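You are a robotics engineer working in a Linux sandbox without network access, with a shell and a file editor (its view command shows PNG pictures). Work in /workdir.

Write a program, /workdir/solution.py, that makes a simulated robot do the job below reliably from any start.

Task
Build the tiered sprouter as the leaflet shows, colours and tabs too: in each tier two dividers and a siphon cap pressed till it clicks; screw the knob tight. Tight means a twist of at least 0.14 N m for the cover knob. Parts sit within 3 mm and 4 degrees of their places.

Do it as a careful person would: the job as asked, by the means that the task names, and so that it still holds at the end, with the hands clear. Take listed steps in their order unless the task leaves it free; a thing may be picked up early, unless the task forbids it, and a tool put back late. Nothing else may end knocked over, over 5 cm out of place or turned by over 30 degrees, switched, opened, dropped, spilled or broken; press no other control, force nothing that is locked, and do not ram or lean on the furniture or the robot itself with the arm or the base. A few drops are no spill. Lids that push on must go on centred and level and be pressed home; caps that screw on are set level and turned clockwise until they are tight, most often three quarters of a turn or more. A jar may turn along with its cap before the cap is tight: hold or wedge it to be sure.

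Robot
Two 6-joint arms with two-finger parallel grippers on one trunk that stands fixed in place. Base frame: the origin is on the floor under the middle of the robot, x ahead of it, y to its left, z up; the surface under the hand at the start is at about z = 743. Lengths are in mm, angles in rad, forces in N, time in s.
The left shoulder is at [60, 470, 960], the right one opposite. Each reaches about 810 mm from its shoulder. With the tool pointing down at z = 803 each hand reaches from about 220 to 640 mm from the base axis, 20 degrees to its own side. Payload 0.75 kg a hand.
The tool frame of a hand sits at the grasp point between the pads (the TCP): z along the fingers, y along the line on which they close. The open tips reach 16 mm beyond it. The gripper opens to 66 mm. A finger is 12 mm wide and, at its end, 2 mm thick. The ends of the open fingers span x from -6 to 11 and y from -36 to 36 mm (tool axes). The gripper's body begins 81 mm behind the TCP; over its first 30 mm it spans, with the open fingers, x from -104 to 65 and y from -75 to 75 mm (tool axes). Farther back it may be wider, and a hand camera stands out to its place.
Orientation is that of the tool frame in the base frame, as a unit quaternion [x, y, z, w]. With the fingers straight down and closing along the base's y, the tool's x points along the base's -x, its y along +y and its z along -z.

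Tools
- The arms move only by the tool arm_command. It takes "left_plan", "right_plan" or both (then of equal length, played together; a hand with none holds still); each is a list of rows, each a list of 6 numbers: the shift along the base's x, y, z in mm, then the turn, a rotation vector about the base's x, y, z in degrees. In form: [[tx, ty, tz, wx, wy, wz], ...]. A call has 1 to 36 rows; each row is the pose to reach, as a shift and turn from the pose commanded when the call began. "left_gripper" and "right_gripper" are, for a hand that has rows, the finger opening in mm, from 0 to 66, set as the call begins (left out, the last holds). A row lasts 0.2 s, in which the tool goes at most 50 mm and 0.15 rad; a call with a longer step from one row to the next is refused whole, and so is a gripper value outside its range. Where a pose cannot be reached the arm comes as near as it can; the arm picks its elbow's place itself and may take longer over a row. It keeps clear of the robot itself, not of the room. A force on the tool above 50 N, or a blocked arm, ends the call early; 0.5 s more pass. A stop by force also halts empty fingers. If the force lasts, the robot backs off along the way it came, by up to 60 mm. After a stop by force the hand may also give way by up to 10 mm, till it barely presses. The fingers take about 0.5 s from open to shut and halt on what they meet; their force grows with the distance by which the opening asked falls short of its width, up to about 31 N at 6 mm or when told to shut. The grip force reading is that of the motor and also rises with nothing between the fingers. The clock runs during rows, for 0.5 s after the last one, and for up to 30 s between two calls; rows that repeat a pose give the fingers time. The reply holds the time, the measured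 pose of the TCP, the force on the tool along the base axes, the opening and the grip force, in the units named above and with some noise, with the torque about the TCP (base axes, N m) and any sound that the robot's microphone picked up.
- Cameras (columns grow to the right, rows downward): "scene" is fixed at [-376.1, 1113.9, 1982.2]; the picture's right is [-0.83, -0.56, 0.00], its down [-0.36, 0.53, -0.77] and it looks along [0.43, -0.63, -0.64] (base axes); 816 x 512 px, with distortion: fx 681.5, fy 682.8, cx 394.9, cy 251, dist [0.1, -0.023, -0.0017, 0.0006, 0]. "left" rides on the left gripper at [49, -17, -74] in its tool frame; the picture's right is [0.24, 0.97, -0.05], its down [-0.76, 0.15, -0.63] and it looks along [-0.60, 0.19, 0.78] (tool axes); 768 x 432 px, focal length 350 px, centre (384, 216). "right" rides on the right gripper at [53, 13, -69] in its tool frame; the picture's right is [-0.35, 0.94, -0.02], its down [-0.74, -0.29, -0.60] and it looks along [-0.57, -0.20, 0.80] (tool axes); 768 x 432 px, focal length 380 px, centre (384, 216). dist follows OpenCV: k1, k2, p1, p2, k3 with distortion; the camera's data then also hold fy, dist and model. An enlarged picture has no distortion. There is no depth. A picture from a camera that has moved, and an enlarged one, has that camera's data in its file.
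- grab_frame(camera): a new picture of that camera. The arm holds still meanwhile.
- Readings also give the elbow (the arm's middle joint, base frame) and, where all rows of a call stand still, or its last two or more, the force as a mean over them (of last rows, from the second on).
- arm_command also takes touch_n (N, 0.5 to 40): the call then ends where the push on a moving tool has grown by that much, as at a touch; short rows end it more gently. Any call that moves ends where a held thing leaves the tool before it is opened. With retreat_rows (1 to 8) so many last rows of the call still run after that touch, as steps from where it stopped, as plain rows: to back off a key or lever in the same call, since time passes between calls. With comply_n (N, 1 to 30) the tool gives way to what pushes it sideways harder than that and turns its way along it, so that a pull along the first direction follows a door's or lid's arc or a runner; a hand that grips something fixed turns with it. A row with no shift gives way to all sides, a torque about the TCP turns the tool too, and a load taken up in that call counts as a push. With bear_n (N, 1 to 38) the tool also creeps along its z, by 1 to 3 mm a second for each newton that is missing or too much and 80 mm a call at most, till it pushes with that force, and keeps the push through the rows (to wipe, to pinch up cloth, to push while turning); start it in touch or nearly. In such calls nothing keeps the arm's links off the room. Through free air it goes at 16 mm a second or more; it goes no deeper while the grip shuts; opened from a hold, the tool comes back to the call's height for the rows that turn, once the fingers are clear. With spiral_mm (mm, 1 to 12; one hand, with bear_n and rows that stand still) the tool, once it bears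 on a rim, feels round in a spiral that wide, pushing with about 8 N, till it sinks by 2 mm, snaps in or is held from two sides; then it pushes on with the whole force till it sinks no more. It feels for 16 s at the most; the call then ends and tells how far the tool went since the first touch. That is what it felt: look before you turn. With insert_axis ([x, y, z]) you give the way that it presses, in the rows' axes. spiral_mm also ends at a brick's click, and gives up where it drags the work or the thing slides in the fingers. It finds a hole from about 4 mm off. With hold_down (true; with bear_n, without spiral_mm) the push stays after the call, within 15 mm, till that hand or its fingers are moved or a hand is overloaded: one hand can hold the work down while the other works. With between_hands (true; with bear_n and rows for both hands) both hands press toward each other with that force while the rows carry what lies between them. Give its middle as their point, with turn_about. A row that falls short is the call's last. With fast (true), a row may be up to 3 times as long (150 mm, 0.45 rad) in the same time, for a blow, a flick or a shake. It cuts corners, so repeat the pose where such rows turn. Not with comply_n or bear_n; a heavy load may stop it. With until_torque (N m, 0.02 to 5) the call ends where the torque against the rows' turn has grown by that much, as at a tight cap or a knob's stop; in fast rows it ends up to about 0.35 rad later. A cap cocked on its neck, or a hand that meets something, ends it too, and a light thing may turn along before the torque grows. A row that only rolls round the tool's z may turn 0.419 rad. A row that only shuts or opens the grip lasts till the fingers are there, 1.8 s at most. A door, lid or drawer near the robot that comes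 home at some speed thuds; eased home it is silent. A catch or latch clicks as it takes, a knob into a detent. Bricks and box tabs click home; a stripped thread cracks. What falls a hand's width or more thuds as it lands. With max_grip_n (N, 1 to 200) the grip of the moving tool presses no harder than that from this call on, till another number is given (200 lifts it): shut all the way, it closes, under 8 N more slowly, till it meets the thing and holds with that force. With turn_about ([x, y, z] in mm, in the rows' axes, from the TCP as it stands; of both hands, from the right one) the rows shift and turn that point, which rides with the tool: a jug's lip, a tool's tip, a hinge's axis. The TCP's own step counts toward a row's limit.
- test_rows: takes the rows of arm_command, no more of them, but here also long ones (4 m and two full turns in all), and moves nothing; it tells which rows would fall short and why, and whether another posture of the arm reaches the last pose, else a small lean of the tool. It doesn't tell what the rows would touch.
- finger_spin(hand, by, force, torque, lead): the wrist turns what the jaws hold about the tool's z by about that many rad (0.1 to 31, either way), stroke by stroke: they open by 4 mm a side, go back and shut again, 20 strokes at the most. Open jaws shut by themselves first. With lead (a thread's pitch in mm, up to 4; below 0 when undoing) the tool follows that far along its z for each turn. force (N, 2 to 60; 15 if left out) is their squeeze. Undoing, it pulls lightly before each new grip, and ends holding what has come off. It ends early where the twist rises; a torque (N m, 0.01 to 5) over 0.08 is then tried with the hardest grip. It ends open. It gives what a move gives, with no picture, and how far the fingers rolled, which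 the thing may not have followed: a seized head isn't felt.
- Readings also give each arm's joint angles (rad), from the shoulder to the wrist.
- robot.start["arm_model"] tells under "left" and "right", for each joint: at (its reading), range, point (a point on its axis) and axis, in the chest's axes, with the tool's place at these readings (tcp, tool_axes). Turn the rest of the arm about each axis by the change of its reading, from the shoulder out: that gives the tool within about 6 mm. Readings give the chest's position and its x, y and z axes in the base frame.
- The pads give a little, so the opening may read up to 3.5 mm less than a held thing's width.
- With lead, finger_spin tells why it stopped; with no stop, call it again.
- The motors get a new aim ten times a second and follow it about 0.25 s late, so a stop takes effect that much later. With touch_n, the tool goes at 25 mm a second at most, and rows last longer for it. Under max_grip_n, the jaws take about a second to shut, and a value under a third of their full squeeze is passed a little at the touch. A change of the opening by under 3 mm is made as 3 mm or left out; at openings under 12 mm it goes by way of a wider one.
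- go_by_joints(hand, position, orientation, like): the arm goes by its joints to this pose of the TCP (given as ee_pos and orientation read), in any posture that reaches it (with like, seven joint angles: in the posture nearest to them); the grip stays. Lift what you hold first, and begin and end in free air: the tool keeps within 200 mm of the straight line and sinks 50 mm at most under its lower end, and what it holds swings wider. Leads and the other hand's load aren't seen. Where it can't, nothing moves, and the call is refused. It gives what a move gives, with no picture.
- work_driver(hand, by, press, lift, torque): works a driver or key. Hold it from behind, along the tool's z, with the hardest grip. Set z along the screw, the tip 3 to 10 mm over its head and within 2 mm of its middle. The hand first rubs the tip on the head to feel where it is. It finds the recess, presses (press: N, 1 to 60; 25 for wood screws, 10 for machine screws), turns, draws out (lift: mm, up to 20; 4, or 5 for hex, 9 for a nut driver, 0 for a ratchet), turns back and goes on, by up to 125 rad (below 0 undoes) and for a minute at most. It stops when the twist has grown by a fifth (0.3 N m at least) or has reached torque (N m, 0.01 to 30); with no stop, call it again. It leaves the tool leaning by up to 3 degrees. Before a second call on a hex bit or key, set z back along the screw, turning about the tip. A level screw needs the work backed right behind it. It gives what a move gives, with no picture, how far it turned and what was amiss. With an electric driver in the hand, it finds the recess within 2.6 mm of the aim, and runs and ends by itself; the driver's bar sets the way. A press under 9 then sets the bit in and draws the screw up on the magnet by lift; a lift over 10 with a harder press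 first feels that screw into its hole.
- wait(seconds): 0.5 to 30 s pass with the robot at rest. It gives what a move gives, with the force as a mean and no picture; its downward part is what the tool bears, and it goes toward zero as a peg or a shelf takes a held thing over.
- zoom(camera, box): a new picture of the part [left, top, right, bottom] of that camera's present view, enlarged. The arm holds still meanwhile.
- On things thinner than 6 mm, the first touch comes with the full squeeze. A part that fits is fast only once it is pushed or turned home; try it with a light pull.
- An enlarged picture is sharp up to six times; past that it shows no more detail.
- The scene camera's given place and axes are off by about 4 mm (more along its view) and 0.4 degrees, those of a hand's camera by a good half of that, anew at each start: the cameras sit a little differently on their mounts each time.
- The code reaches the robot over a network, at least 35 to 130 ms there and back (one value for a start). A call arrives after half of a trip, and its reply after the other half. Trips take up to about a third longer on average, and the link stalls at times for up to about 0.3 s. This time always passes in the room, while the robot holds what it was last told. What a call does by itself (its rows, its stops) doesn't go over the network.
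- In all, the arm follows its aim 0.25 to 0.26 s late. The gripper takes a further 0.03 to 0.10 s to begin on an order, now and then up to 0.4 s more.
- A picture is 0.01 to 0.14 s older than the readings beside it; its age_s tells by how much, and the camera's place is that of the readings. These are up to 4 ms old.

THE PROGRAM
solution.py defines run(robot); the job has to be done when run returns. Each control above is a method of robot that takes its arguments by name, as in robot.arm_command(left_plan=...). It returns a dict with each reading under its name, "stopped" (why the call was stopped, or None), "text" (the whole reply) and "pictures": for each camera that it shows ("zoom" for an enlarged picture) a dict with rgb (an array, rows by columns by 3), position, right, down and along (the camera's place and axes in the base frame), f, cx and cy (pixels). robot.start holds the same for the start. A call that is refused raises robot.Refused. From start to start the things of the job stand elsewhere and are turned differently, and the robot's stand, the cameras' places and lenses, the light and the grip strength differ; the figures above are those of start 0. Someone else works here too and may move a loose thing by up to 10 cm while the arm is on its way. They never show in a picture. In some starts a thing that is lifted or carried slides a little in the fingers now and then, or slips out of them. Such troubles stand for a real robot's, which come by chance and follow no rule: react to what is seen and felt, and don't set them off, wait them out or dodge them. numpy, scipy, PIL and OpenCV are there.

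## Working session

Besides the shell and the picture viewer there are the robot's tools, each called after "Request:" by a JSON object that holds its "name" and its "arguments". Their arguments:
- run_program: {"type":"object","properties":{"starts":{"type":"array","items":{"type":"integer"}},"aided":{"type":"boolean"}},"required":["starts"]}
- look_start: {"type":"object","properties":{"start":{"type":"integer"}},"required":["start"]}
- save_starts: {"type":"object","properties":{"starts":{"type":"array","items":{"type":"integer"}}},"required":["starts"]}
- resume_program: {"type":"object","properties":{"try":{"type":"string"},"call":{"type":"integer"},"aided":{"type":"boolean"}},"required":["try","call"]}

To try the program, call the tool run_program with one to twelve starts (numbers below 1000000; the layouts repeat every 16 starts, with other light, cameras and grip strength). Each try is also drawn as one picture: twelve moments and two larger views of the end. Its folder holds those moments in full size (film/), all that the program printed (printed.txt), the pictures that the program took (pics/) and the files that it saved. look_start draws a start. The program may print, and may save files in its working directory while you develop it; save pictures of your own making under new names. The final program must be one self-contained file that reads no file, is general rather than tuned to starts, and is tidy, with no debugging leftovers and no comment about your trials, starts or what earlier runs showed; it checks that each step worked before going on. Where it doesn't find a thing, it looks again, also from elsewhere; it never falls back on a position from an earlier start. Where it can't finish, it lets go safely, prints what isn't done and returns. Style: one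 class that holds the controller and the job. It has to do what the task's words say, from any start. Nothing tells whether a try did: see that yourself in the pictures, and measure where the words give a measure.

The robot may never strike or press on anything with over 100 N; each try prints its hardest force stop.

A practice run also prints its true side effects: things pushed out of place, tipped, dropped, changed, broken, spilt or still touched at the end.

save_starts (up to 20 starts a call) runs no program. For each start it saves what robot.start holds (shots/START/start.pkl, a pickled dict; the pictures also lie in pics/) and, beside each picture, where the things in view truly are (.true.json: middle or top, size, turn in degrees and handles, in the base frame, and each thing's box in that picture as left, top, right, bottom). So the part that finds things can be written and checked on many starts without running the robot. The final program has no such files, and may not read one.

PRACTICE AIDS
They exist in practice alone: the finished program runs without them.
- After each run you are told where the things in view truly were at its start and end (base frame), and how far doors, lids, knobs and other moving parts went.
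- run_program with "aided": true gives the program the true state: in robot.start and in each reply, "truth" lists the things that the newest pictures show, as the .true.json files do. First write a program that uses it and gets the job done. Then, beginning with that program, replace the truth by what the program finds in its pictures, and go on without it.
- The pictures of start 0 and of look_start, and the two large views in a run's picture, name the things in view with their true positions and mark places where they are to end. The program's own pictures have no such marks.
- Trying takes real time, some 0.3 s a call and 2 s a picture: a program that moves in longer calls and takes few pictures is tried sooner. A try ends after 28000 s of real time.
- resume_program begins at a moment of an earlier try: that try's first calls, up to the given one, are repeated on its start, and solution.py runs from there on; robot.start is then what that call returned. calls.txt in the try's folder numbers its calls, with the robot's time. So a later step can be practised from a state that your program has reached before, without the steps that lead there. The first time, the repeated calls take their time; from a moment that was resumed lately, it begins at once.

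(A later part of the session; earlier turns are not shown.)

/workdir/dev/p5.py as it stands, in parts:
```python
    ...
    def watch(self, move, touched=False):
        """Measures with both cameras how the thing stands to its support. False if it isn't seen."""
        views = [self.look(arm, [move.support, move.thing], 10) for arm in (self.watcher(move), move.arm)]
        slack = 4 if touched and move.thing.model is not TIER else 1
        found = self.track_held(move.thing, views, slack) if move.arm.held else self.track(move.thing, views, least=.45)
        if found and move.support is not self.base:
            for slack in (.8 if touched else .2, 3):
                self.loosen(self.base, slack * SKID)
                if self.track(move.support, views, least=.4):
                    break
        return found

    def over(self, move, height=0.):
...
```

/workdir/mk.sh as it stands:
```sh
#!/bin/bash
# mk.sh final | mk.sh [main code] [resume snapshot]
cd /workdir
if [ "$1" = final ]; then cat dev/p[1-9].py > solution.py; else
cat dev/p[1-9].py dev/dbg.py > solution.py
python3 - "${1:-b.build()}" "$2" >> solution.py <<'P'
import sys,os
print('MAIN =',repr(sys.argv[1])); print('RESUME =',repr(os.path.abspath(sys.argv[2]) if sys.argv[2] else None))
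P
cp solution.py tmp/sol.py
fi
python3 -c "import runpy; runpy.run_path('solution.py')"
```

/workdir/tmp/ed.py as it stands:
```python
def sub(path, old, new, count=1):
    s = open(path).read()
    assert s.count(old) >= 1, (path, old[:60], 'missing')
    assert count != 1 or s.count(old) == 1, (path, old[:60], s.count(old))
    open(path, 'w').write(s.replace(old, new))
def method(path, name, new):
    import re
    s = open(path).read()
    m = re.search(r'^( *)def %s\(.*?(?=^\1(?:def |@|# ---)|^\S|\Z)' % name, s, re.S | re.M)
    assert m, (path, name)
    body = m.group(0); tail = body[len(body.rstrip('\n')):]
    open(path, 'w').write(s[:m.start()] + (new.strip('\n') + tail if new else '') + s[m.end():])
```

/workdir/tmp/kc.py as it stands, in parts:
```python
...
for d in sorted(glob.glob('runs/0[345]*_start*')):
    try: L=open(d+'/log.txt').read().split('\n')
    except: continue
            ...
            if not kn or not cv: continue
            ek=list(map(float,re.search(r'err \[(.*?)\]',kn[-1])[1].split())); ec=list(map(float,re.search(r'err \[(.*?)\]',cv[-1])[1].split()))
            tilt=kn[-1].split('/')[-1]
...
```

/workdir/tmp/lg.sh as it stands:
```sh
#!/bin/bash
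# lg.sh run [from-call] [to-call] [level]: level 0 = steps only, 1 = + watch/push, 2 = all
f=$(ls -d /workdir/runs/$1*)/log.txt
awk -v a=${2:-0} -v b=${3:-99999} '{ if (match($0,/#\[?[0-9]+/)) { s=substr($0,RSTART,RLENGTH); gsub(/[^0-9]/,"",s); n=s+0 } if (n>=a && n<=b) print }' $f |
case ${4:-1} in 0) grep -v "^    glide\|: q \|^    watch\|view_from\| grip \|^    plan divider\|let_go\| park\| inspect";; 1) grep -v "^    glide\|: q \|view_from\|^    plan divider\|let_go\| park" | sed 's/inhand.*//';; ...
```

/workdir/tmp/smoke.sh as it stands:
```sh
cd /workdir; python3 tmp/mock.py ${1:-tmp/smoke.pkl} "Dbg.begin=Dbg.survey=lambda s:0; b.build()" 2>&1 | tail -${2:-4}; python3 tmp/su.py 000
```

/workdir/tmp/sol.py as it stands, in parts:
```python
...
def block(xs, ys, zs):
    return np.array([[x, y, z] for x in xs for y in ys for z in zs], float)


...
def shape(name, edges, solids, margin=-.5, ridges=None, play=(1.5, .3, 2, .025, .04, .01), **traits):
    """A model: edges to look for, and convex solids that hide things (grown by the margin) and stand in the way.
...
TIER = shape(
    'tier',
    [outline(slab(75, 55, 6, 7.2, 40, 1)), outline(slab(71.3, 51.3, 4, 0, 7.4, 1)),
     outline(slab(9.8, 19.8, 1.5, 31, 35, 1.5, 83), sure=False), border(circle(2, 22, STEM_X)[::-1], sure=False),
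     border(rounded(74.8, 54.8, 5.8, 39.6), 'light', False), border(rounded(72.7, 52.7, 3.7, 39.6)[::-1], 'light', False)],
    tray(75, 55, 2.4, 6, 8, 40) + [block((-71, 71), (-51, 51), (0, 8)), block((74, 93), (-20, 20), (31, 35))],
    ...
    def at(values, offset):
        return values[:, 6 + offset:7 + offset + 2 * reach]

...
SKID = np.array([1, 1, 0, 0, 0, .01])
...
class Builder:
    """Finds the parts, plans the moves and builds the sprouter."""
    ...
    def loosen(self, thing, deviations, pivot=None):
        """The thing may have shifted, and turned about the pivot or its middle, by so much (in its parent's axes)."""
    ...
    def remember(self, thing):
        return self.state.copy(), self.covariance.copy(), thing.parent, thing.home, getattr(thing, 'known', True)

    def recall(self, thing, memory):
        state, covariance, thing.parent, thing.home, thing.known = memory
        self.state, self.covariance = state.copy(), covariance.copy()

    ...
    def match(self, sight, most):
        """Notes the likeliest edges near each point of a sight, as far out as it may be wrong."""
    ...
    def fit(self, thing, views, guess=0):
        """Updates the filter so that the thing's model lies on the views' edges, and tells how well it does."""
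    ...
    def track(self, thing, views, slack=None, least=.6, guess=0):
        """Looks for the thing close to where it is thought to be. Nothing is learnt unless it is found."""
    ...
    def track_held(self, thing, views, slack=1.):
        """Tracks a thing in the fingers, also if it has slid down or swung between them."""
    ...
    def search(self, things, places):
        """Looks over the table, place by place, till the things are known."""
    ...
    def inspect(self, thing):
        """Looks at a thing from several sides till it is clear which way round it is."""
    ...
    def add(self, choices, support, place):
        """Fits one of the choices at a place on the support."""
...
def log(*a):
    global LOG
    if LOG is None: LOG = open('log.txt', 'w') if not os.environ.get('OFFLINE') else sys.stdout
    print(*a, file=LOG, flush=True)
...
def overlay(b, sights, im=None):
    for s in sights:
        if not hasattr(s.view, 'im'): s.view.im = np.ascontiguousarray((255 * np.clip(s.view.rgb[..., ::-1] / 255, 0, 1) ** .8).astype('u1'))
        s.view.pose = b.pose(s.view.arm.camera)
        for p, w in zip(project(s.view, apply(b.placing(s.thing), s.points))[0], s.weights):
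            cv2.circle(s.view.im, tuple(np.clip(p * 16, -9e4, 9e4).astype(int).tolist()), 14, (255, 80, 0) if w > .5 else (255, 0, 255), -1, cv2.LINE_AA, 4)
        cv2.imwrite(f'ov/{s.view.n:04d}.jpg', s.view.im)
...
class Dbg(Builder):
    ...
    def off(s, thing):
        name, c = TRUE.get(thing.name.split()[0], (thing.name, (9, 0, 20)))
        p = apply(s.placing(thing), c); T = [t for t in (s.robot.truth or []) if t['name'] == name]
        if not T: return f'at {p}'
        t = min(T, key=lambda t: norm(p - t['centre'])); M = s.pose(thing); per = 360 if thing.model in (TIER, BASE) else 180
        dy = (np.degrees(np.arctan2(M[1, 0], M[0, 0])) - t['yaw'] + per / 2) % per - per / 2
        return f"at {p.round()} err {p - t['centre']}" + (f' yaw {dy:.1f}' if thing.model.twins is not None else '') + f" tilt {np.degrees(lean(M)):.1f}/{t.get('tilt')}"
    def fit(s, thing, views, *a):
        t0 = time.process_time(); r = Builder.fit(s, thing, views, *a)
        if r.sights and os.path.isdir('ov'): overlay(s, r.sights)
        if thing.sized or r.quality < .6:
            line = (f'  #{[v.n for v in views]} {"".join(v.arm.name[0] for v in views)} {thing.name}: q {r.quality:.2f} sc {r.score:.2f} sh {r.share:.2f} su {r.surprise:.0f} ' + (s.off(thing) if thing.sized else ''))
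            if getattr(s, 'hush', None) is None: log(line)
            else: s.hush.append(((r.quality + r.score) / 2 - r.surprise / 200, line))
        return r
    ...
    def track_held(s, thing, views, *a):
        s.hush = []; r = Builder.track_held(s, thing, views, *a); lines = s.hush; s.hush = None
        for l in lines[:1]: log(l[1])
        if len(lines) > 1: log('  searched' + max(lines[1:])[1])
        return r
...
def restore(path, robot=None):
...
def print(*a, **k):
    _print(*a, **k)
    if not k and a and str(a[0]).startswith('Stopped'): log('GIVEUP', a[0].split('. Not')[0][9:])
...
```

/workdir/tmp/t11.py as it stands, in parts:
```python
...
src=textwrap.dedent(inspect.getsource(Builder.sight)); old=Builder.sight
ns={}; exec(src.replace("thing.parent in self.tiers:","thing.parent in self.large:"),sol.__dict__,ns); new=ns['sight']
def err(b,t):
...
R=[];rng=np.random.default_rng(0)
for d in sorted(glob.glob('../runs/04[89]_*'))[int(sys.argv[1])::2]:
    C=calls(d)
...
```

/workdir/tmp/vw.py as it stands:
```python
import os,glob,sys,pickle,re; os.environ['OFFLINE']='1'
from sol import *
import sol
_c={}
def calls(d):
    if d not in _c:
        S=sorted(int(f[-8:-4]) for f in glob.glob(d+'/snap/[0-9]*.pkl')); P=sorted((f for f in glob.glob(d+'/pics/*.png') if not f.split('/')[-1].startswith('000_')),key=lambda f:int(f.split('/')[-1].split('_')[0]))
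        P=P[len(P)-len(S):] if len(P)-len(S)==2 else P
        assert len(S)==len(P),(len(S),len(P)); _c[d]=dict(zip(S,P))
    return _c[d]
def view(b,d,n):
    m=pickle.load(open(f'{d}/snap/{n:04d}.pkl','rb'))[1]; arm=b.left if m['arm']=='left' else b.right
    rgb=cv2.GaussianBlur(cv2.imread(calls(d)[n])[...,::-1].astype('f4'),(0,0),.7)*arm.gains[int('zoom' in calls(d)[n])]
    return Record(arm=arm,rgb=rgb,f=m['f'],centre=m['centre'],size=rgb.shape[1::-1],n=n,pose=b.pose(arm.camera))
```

```bash
cd /workdir/tmp; sed -n 345,480p ../dev/p1.py | grep -v '^$' | sed -n 1,125p; cat > t12.py <<'E'
from vw import *
import inspect,textwrap
src=textwrap.dedent(inspect.getsource(Builder.sight)); old=Builder.sight
ns={}; exec(src.replace("thing.parent in self.tiers:","thing.parent in self.large:"),sol.__dict__,ns); Builder.sight=ns['sight']
ims=[]
for d,n in (('048_start65',305),('049_start87',274),('049_start87',373)):
    d='../runs/'+d; b,m=restore(f'{d}/snap/{n:04d}.pkl'); arm=b.left if b.left.held else b.right; mv=arm.move; V=[view(b,d,n-1),view(b,d,n)]
    Builder.track_held(b,mv.thing,V); b.loosen(b.base,.8*SKID)
    for v in V:
        if hasattr(v,'im'): del v.im
    r=Builder.fit(b,mv.support,V); print(r.quality,r.score,r.surprise,b.off(mv.support)); os.makedirs('ov',exist_ok=True); overlay(b,r.sights)
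    ims.append(np.hstack([getattr(v,'im',v.rgb[...,::-1].clip(0,255).astype('u1')) for v in V]))
cv2.imwrite('a.png',np.vstack(ims))
E
python3 t12.py | grep -v '^  #'
```

```text
HUES = {'green': (105, 22, .3), 'yellow': (45, 12, .52), 'orange': (22, 11, .52), 'red': (-3, 15, .5),
        'dark green': (115, 50, .14), 'greenish': (108, 63, .14)}
def tone_measures(rgb, tone):
    """For each pixel: how surely it has the tone (0 to 1), and a value that drops where the tone ends."""
    hue, saturation, value = np.moveaxis(cv2.cvtColor(np.ascontiguousarray(rgb, 'f4'), cv2.COLOR_RGB2HSV), -1, 0)
    if tone in ('white', 'grey'):
        return ramp(saturation, .42, .26) * ramp(value, 25, 50), .6 * np.log(value + 20) - saturation
    if tone in ('light', 'crease'):
        return np.ones_like(value), np.log(value + 10)
    if tone in ('redder', 'ruddy'):
        redness = np.log((rgb[..., 0] + 4) / (rgb[..., 1] + 4))
        return ramp(redness + .4 * (tone == 'ruddy'), .25, .5), .7 * redness
    if tone in ('black', 'dark'):
        return ramp(value / (1 if tone == 'black' else 2), 75, 50), -np.log(value + 10)
    middle, width, least = HUES[tone]
    off = abs((hue - middle + 180) % 360 - 180)
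    level = saturation * value / (value + 10) * ramp(off, width + 14, width - 6)
    if tone == 'greenish':
        level += np.log(rgb + 4) @ (-.8, .8, -.3)
    return ramp(off, width + 3, width - 3) * ramp(saturation, least - .08, least + .08) * ramp(value, 12, 30), level
def colour_gains(pictures):
    """Gains for red, green and blue that make the nearly grey parts of the pictures grey."""
    colours = np.vstack([np.asarray(rgb, 'f4')[::6, ::6].reshape(-1, 3) for rgb in pictures])
    colours, gains = colours[(colours.min(1) > 50) & (colours.max(1) < 240)], np.ones(3, 'f4')
    for _ in range(3):
        greys = colours[(colours * gains).min(1) > .8 * (colours * gains).max(1)]
        if len(greys) > 200:
            gains = np.median(greys.mean(1, keepdims=True) / greys, 0)
    return gains
def project(view, points):
    """Pixels and camera coordinates of points in the room."""
    local = apply(inv(view.pose), points)
    return view.centre + view.f * local[..., :2] / np.maximum(local[..., 2:], 1), local
def in_picture(view, pixels, margin=3):
    return ((pixels > margin) & (pixels < np.array(view.size) - 1 - margin)).all(-1)
def colours_at(view, points):
    return cv2.remap(view.rgb, project(view, points)[0][None].astype('f4'), None, cv2.INTER_LINEAR)[0]
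def toned(view, points, tone):
    """How surely the view shows the tone at each of the points in the room."""
    return tone_measures(colours_at(view, points)[None], tone)[0][0]
def edge_points(model, eye, focal, spacing):
    """Points along the model's edges, so many pixels apart as seen from the eye: places, directions, edge numbers."""
    segments, numbers = [], []
    for number, edge in enumerate(model.edges):
        points = edge.points
        if edge.convex:
            ahead = unit(np.clip(eye, points.min(0), points.max(0)) - eye)
            right = unit(np.cross(ahead, (.3, .5, .81)))
            local = (points - eye) @ np.array([right, np.cross(ahead, right), ahead]).T
            flat = 1000 * local[:, :2] / np.maximum(local[:, 2:], .1)
            points = points[cv2.convexHull(flat.astype('f4'), clockwise=True, returnPoints=False)[:, 0]]
        pairs = np.stack([points, np.roll(points, -1, 0)], 1)[:None if edge.closed else -1]
        segments.append(pairs)
        numbers += [number] * len(pairs)
    first, last = np.moveaxis(np.vstack(segments) - eye, 1, 0)
    lengths = norm(unit(first) - unit(last), axis=1) * focal + 1e-9
    ends = np.cumsum(lengths)
    along = np.arange(spacing / 2, ends[-1], np.clip(ends[-1] / 120, 1.5, spacing))
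    i = np.searchsorted(ends, along)
    share = 1 - (ends[i] - along) / lengths[i]
    near, far = share * norm(first[i], axis=1), (1 - share) * norm(last[i], axis=1)
    steps = last[i] - first[i]
    return eye + first[i] + steps * (near / (near + far))[:, None], unit(steps), np.array(numbers)[i]
def edge_evidence(rgb, pixels, normals, tones, reach):
    """Along each outward normal, pixel by pixel: how much it looks like the end of the tone, and where exactly."""
    steps = np.arange(-reach - 6, reach + 7)
    profile = 0
    for aside in (-1.6, 0, 1.6):
        grid = (pixels + aside * normals[:, ::-1] * (1, -1))[:, None] + normals[:, None] * steps[:, None]
        profile += cv2.remap(rgb, grid.astype('f4'), None, cv2.INTER_LINEAR, borderMode=cv2.BORDER_REPLICATE) / 3
    def at(values, offset):
        return values[:, 6 + offset:7 + offset + 2 * reach]
    slope = 2 * norm(np.gradient(profile, axis=1), axis=2)
    before, here, after = at(slope, -1), at(slope, 0), at(slope, 1)
    places = steps[6:-6] + np.clip((before - after) / (2 * np.minimum(before + after - 2 * here, -1e-3)), -.5, .5)
    sure, level = np.zeros((2,) + slope.shape)
    for tone in set(tones):
        sure[tones == tone], level[tones == tone] = tone_measures(profile[tones == tone], tone)
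    drop = sum(weight * (at(level, -k) - at(level, k)) for k, weight in enumerate((.25, .25, .2, .1, .1, .1), 1))
    drop = np.where(np.isin(tones, ('crease', 'grey'))[:, None], abs(drop), drop)
    drop = np.clip(drop / np.clip(.8 * drop.max(1, keepdims=True), .12, .45), 0, 1)
    peaks = (here >= before) & (here > after)
    return peaks * here ** 2 / (here ** 2 + 50) * np.maximum(at(sure, -4), at(sure, -2)) * drop ** 2, places
def best_slide(evidence, normals, reach):
    """The shift in the picture that brings most points of an outline onto edges."""
    width = 2 * (reach // 10) + 3
    spread = cv2.blur(cv2.dilate(evidence.astype('f4'), np.ones((1, width))), (width, 1))
    slides = np.mgrid[-reach:reach + 1:2, -reach:reach + 1:2].reshape(2, -1).T
    slides = slides[norm(slides, axis=1) <= reach]
    votes = spread[np.arange(len(normals)), np.rint(slides @ normals.T).astype(int) + reach].sum(1)
    return slides[np.argmax(votes * (1 - .2 * (slides ** 2).sum(1) / reach ** 2))]
def support(weights, normals):
    """The share of an outline that was found, weighing the direction in which least of it was found."""
    if len(weights) < 8:
        return 0.
    facing = (normals @ np.array([np.cos(around(16)[:8]), np.sin(around(16)[:8])])) ** 4
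    return (weights.mean() + ((weights @ facing + weights.mean()) / (facing.sum(0) + 1)).min()) / 2
def fill_hull(image, points, value):
    hull = cv2.convexHull(np.rint(np.clip(points, -4000, 4000) * 8).astype('i4'))
    cv2.fillConvexPoly(image, hull, value, shift=3)
def from_above(view, image, low, high, cell, z):
    """The image as it would lie on the level z between two corners (x, y): rows run along x, columns along y."""
    x, y = np.meshgrid(np.arange(low[X], high[X], cell), np.arange(low[Y], high[Y], cell), indexing='ij')
    pixels = project(view, np.dstack([x, y, np.full_like(x, z)]))[0]
    return cv2.remap(image.astype('f4'), np.clip(pixels, -9, 9999).astype('f4'), None, cv2.INTER_LINEAR)
0.49520620843450086 0.5509905443471964 20.949562583716677 at [330. -20. 795.] err [ 7.7 -0.7  3.8] yaw 0.9 tilt 0.0/0
0.8179393571384711 0.6180017821446494 70.25465172741292 at [392. -41. 799.] err [ 1.5 -5.6 -0.9] yaw -1.1 tilt 0.1/0
0.7191089191997576 0.6050968116385278 27.600428086966044 at [392. -35. 799.] err [ 2.  -5.7 -0.5] yaw -0.4 tilt 0.1/0
```

View /workdir/tmp/a.png

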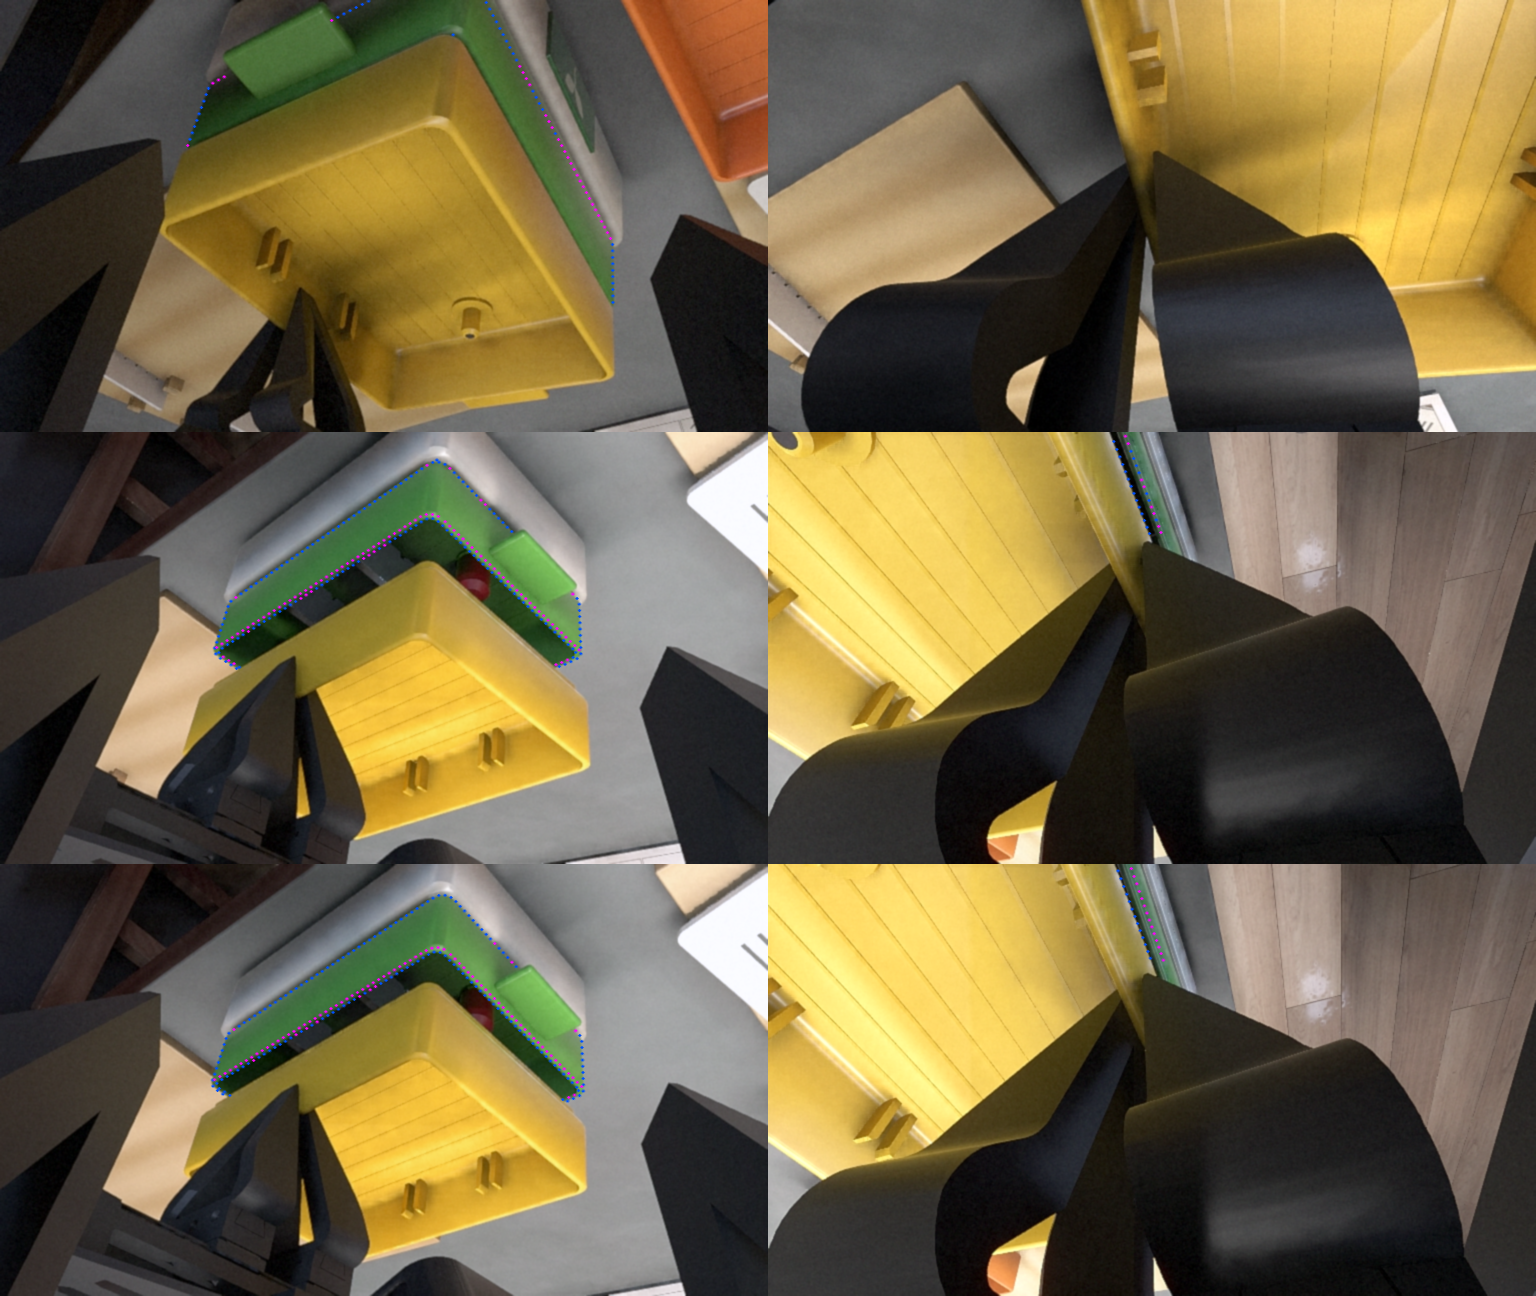

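```bash
cd /workdir/tmp; cat > t11.py <<'E'
from vw import *
sol.log=lambda *a:0
T0=dict(TIER.__dict__)
T1=shape('tier',TIER.edges,TIER.solids[:-1]+[block((74,92.4),(-19.4,19.4),(31.2,34.8))]).__dict__
def use(T): TIER.__dict__.update({k:T[k] for k in ('planes','starts')})
def err(b,t):
    s=b.off(t); e=list(map(float,re.search(r'err \[(.*?)\]',s)[1].split())); return np.array([*e[:2],float(re.search(r'yaw (\S+)',s)[1])])
R=[];rng=np.random.default_rng(0)
for d in sorted(glob.glob('../runs/04[89]_*'))[int(sys.argv[1])::2]:
    C=calls(d)
    seen=set()
    for l in open(d+'/log.txt'):
        g=re.match(r'  #\[(\d+), (\d+)\] \w\w (yellow|orange|cover)',l)
        if not g or g[2] in seen: continue
        seen.add(g[2]); n=int(g[2])
        b,m=restore(f'{d}/snap/{n:04d}.pkl'); arm=b.left if b.left.held else b.right
        if not arm.held or arm.held not in b.large: continue
        mv=arm.move; t=mv.thing; V=[view(b,d,n-1),view(b,d,n)]; out=[]; m0=b.remember(t); mems={}
        for k,T in enumerate((T0,T1)):
            use(T); b.recall(t,m0); b.track_held(t,V); mems[k]=b.remember(t)
        a=rng.random()*7
        for pert in (0,3):
          for var in 'ADE':
            b.recall(t,mems[var=='E']); use(T1 if var=='E' else T0)
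            b.state[b.base.at[:2]]+=pert*np.array([np.cos(a),np.sin(a)])
            for sl,least in ((.8,.4),(3,.4)) if var=='A' else ((.8,.4),(3,.65)):
                keep=b.covariance.copy(); b.loosen(b.base,sl*SKID)
                if b.track(mv.support,V,least=least): break
            e=err(b,t)-err(b,mv.support); out+=[norm(e[:2])]
        R.append([b.large.index(t) if d[-2:]!='87' or n<=274 or n>400 else 0]+out)
        if max(out[:3])>2.6 and R[-1][0]: print(d[-2:],n,t.name[:6],np.round(out,1))
R=np.array(R)
for k in (0,1,2,3):
    S=R[R[:,0]==k][:,1:]
    if len(S): print(k,len(S),np.sqrt((S**2).mean(0)).round(2).tolist(),(S>2.3).sum(0))
E
(timeout 560 python3 t11.py 0 > o0.txt 2>&1 &) ; timeout 560 python3 t11.py 1 > o1.txt 2>&1; sleep 3; cat o0.txt o1.txt
```

```text
1 28 [1.12, 1.12, 1.07, 1.35, 1.49, 1.25] [1 1 1 3 3 2]
2 29 [1.06, 1.06, 1.06, 1.07, 1.21, 1.22] [0 0 0 0 1 1]
3 27 [1.1, 1.1, 1.09, 1.07, 1.07, 1.07] [0 0 0 0 0 0]
85 281 yellow [2.  2.  2.8 2.  2.  1.5]
87 274 yellow [4.6 0.4 0.4 0.4 0.4 3.4]
0 19 [5.86, 5.72, 5.56, 6.45, 5.99, 5.64] [16 16 15 17 16 16]
1 35 [1.22, 0.94, 1.03, 1.33, 1.35, 1.38] [3 2 2 5 5 5]
2 36 [1.0, 1.0, 0.99, 1.0, 1.0, 0.99] [0 0 0 0 0 0]
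3 36 [0.99, 0.99, 1.01, 1.3, 1.3, 1.19] [0 0 0 3 3 2]
```

```bash
cd /workdir; cat > tmp/e.py <<'E'
from ed import *
sub('dev/p5.py','''            for slack in (.8 if touched else .2, 3):
                self.loosen(self.base, slack * SKID)
                if self.track(move.support, views, least=.4):
                    break
        return found
''','''            for slack, least in ((.8 if touched else .2, .4), (3, .65)):
                memory = self.remember(self.base)
                self.loosen(self.base, slack * SKID)
                if self.track(move.support, views, least=least):
                    return True
            self.recall(self.base, memory)
        return found
''')
E
PYTHONPATH=tmp python3 tmp/e.py; W=190 tmp/lg.sh 049_start86 610 690 2 | cut -c1-190 | grep -n "" | sed -n 1,60p
```

```text
1:#610 t=944 let_go . frame 7 [432.0, 452.0, 749.0] [3.0, 3.0, 1.5, 0.0, 0.0, 0.05]
2:    #612 grip ((35.45607936589321),) w 35.7 N 0.1 F [-0.9  0.2  0.1]
3:    glide x1 off [ 0.3 -0.1 -0.5] [-0.2 -0.7 -0. ] F [ 4.4  0.  -3.6] w 35.7
4:    #614 grip (66.0,) w 65.8 N 0.0 F [ 6.  -0.7 -2.9]
5:  #[615] l siphon cap 1: q 0.99 sc 0.99 sh 1.00 su 0 at [427. 461. 750.] err [1.  1.9 0.6] tilt 89.9/89
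6:#615 t=950 restage ['siphon cap 1']
7:    plan siphon cap 1: left cost 4.0 tilts 37 44 w 17.2 goal [432. 460. 742.] lean 8 yaw 60 cpu 0.3
8:#615 t=950 pick .
9:  #[617] l siphon cap 1: q 0.96 sc 0.97 sh 1.00 su 1 at [427. 461. 750.] err [1.1 2.1 1. ] tilt 89.8/89
10:    glide x3 off [-0.4 -0.7 -0.3] [ 0.4  0.  -0. ] F [-3.5 -0.6  1.9] w 30.7
11:  #[621] l siphon cap 1: q 0.94 sc 0.95 sh 1.00 su 1 at [427. 461. 750.] err [0.8 2.3 0.7] tilt 89.9/89
12:    glide x1 off [-0.1 -0.6 -1.1] [-0.2  0.1  0.1] F [-3.4 -1.8  3.2] w 30.7
13:    #623 grip (0,) w 15.9 N 32.5 F [-2.8 -0.4  4.8]
14:    glide x1 off [1.3 1.6 0.1] [ 0.4  0.  -0. ] F [ 5.8  1.9 -5.2] w 15.9
15:#624 t=964 set_down . [432.0, 460.0, 741.0]
16:  #[626] l siphon cap 1: q 0.97 sc 0.97 sh 0.56 su 1 at [430. 458. 771.] err [0.1 2.2 0.7] tilt 7.8/8
17:    glide x1 off [-0.8 -0.4  0.1] [-0.3  0.2 -0.2] F [-4.5  1.3  3.2] w 15.9
18:    glide x1 off [-0.7  0.4  1.5] [-0.1  0.2 -0.1] F [-6.7  2.1  7.5] w 15.9
19:#628 t=975 let_go . frame 7 [432.0, 460.0, 741.0] [3.0, 3.0, 1.5, 0.0, 0.0, 0.05]
20:    #630 grip ((31.16602191350558),) w 31.0 N 0.0 F [-0.7  1.6  0.4]
21:    glide x1 off [ 1.2 -1.1 -0.1] [-0.3 -0.3 -0.1] F [ 5.  -2.5 -4.1] w 31.0
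22:    #632 grip (66.0,) w 66.1 N 0.0 F [-1.3  1.3  0.3]
23:  #[633] l siphon cap 1: q 0.94 sc 0.95 sh 0.75 su 0 at [431. 460. 752.] err [0.1 3.1 0.7] tilt 0.0/0
24:    plan siphon cap 1: left cost 2.7 tilts 8 8 w 17.2 goal [294. -47. 863.] lean 0 yaw 43 cpu 0.1
25:#633 t=981 view_from right [346.13, -34.59, 884.74] 310 40 0.99 .
26:#634 t=986 pick .
27:  #[636] l siphon cap 1: q 0.95 sc 0.96 sh 1.00 su 1 at [432. 459. 752.] err [0.6 2.4 1.2] tilt 0.0/0
28:    glide x3 off [-1.5  0.4  0.1] [0.2 0.6 0. ] F [-1.7  0.3  1.8] w 31.0
29:  #[640] l siphon cap 1: q 0.91 sc 0.92 sh 1.00 su 0 at [431. 460. 752.] err [0.5 2.7 1.1] tilt 0.1/0
30:    glide x2 off [0.  0.3 0.3] [0.3 0.4 0.1] F [-1.2  0.   1.1] w 31.0
31:    #643 grip (0,) w 15.9 N 33.3 F [ 2.2 -0.1  0.7]
32:    glide x1 off [-1.1 -0.2 -1.6] [-0.2  0.1 -0.4] F [ 0.7  0.2 -3.8] w 15.9
33:#644 t=1002 seat . 0
34:  #[645] r orange tier: q 0.81 sc 0.85 sh 0.61 su 0 at [337. -37. 874.] err [3.8 1.1 0.1] yaw 0.2 tilt 0.2/0
35:  #[647, 648] rl siphon cap 1: q 0.90 sc 0.91 sh 0.62 su 2 at [295. -46. 915.] err [ 4.1  1.4 -0.1] tilt 0.9/1
36:  #[647, 648] rl orange tier: q 0.90 sc 0.82 sh 0.51 su 1 at [337. -37. 874.] err [3.7 1.1 0.1] yaw 0.4 tilt 0.2/0
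37:    watch True off [-1.9 -1.3 40.8] [ 0.1  0.8 -0.2] inhand [-0.8 -0.   2.3 -0.3 -0.5 -0. ]
38:#648 t=1007 thread . 12 1
39:#648 t=1007 line_up . 18 [0.0, 0.0, 0.0] False
40:    glide x1 off [ 0.  -0.2  0.2] [ 0.2 -0.1 -0. ] F [ 1.1 -2.1  2.4] w 15.9
41:  #[650, 651] rl siphon cap 1: q 0.76 sc 0.81 sh 0.62 su 0 at [294. -47. 893.] err [ 3.7  0.8 -0.5] tilt 0.4/1
42:  #[650, 651] rl orange tier: q 0.89 sc 0.83 sh 0.48 su 1 at [337. -37. 874.] err [3.7 1.2 0.1] yaw 0.4 tilt 0.2/0
43:    watch True off [ 0.1  0.3 19.8] [-0.2  0.4 -0. ] inhand [-0.8 -0.1  2.2 -0.2 -0.6 -0. ]
44:    glide x1 off [-0.6 -0.6 -2.7] [ 0.4 -0.3 -0. ] F [ 0.3 -0.4  1.4] w 15.9
45:    glide x1 off [-0.6 -0.5  0.4] [ 0.6 -0.2 -0. ] F [-3.9  7.8 -0.3] w 15.9
46:  #[655, 656] rl siphon cap 1: q 0.80 sc 0.82 sh 0.64 su 0 at [293. -47. 882.] err [ 4.2  1.4 -0.4] tilt 1.1/1
47:  #[655, 656] rl orange tier: q 0.85 sc 0.83 sh 0.41 su 1 at [336. -37. 874.] err [3.5 1.5 0.1] yaw 0.3 tilt 0.2/0
48:    watch True off [ 0.3 -0.4  7.7] [-1.1  0.3  0.1] inhand [-0.8 -0.1  2.1 -0.1 -0.5 -0. ]
49:    #656 past 12 True: h 7.1 top 7.2 -> 7.4 off [-0.8 -0.3] -> [-0.5 -0.2]
50:    glide x1 off [ 0.  -0.4  3.2] [ 0.2 -0.6  0. ] F [  5.9 -11.2   2.4] w 15.9
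51:    #658 bear 16: moved [ 0.4  0.3 -0.3] z 893.5 F [ 0.7 -0.5 10. ] w 15.9 tilt 8 
52:  #659 arm_command: None heard: snap
53:    #659 bear 23: moved [ 0.3  0.3 -1.4] z 892.2 F [ 9.8 -0.1 28.6] w 15.9 tilt 8 snap
54:#659 t=1020 let_go . orange tier [294.0, -47.0, 863.0] [0.5, 0.5, 0.5, 0.01, 0.01, 0.0]
55:    #661 grip ((31.166560709352176),) w 31.0 N 0.0 F [ 0.1  0.3 -0.1]
56:    glide x1 off [0.1 0.1 0.4] [-0.  -0.1 -0.2] F [-1.1  1.7 -3.7] w 31.0
57:#662 t=1025 add ['cover'] orange tier [0.0, 0.0, 34.0]
58:    plan cover: right cost 2.0 tilts 0 0 w 23.6 goal [346. -34. 889.] lean 0 yaw -167 cpu 0.0
59:#662 t=1025 view_from left [345.83, -34.33, 884.84] 310 40 -1.06 .
60:#663 t=1029 pick .
```

```bash
cd /workdir; W=190 tmp/lg.sh 049_start86 663 694 2 | cut -c1-190; grep -n -i "cover" runs/048_start70/log.txt | grep -E "plan|lose|add"
```

```text
#663 t=1029 pick .
  #[665] r cover: q 0.97 sc 0.99 sh 0.37 su 0 at [ 437. -243.  766.] err [4.5 2.6 0.2] yaw 0.7 tilt 0.1/0
    glide x2 off [0.4 0.4 1.5] [ 0.  -0.3 -0.1] F [-1.5 -0.6  1.6] w 44.1
  #[668] r cover: q 0.95 sc 0.99 sh 0.28 su 0 at [ 438. -244.  766.] err [4.6 2.3 0.1] yaw 0.7 tilt 0.1/0
    glide x3 off [ 0.5 -0.1  0.3] [-0.6  0.   0.2] F [ 1.  -0.2  0.2] w 44.1
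    #672 grip (0,) w 22.6 N 33.2 F [-2.8 -0.8  1.2]
    glide x1 off [-0.5 -1.  -2. ] [ 0.1 -0.2 -0. ] F [ 4.   1.8 -4.6] w 22.6
#673 t=1044 seat . 0
  #[674] l orange tier: q 0.90 sc 0.86 sh 0.60 su 1 at [336. -37. 874.] err [2.4 1.9 0.2] yaw 0.5 tilt 0.2/0
  #675 arm_command: stopped in row 6 (right hand): the held thing left the tool; the commanded pose is now the measured one 
    !! lag [-452. -276.  456.   -2. -170. 1317.] [2.2 1.7 1.1]
    #676 grip (0,) w 0.0 N 25.6 F [1.8 0.7 0.5]
#676 t=1048 lose cover
#676 t=1048 put_back right
  #676 seat FAILED
#676 t=1048 search ['cover'] .
#676 t=1048 view_from right [438.53, -240.58, 749.28] 330 68
  #[679] r cover: q 0.97 sc 0.99 sh 1.00 su 0 at [ 443. -241.  767.] err [4.6 2.3 0.6] yaw 0.3 tilt 0.2/0
    plan cover: right cost 2.0 tilts 0 0 w 23.6 goal [346. -35. 889.] lean 0 yaw -167 cpu 0.0
#679 t=1050 view_from left [345.77, -34.9, 884.96] 310 40 -1.06 .
#681 t=1055 pick .
  #[683] r cover: q 0.96 sc 0.99 sh 0.37 su 0 at [ 443. -240.  767.] err [4.6 2.8 0.7] yaw 0.4 tilt 0.2/0
    glide x1 off [ 0.7 -0.2 -0.3] [-0.1  0.3 -0.4] F [1.4 1.5 2.5] w 44.1
  #[685] r cover: q 0.95 sc 0.98 sh 0.27 su 0 at [ 443. -240.  767.] err [4.5 2.7 0.6] yaw 0.3 tilt 0.2/0
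    glide x2 off [-0.4 -0.7 -0.6] [-0.2  0.4  0.1] F [3.2 0.9 0.3] w 44.1
    #688 grip (0,) w 22.6 N 32.9 F [0.2 0.5 0.7]
    glide x1 off [-1.4 -1.4 -2.2] [-0.   0.1  0.2] F [ 3.4  1.8 -5.5] w 22.6
#689 t=1066 seat . 1
  #[690] l orange tier: q 0.90 sc 0.86 sh 0.60 su 0 at [337. -37. 874.] err [2.7 1.6 0.2] yaw 0.5 tilt 0.2/0
  #[692, 693] lr cover: q 0.94 sc 0.97 sh 0.81 su 4 at [344. -34. 935.] err [2.3 1.9 1. ] yaw 0.3 tilt 0.4/0
  #[692, 693] lr orange tier: q 0.94 sc 0.68 sh 0.34 su 0 at [338. -38. 874.] err [3.6 1.5 0.2] yaw 0.5 tilt 0.2/0
    watch True off [ 2.  -1.8 29.1] [-0.2  0.2 -0.2] inhand [-0.7  0.2 -0.5 -0.2 -0.5  0. ]
#693 t=1071 thread . 6 2.24
#693 t=1071 line_up . 12 [0.0, 0.0, 0.0] False
    glide x2 off [ 0.  -0.6 -2.4] [-0.4 -0.5  0.4] F [ 3.5  5.6 -2.9] w 22.6
945:#660 t=1005 cpu=72 add ['cover'] orange tier [0.0, 0.0, 34.0]
946:    plan cover: right cost 2.0 tilts 0 0 w 23.7 goal [350. -31. 890.] lean 0 yaw -167 cpu 0.0
961:#673 t=1029 cpu=73 lose cover
967:    plan cover: right cost 2.0 tilts 1 0 w 23.7 goal [350. -32. 891.] lean 0 yaw -167 cpu 0.0
1002:#708 t=1072 cpu=77 add ['knob'] cover [0.0, 0.0, 21.0]
```

```bash
cd /workdir; rm -f runs/048_*/snap/[0-9]*.pkl; ./mk.sh && timeout 550 bash tmp/smoke.sh | cut -c1-300 | tail -5; ./mk.sh; df -h . | tail -1
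```

```text
Stopped: the knob does not screw down tight. Not fitted: knob.
mock ok 785
000/ 0 Bps |25 Tp:. |51 Dp:.:. |85 Dp:.:. |119 Crpsrpsp:. |174 Tp:. |201 Dp:.:. |235 Dp:.:. |269 Crpsrpsp:. |325 Tp:. |353 Dp:.:. |387 Dp:.:. |421 Crpsp:. |461 Vp:. |488 Kp:.ootoooootootoootoo GIVEUP the knob does not screw down tight
/dev/vda        252G   25G   57G  31% /
```

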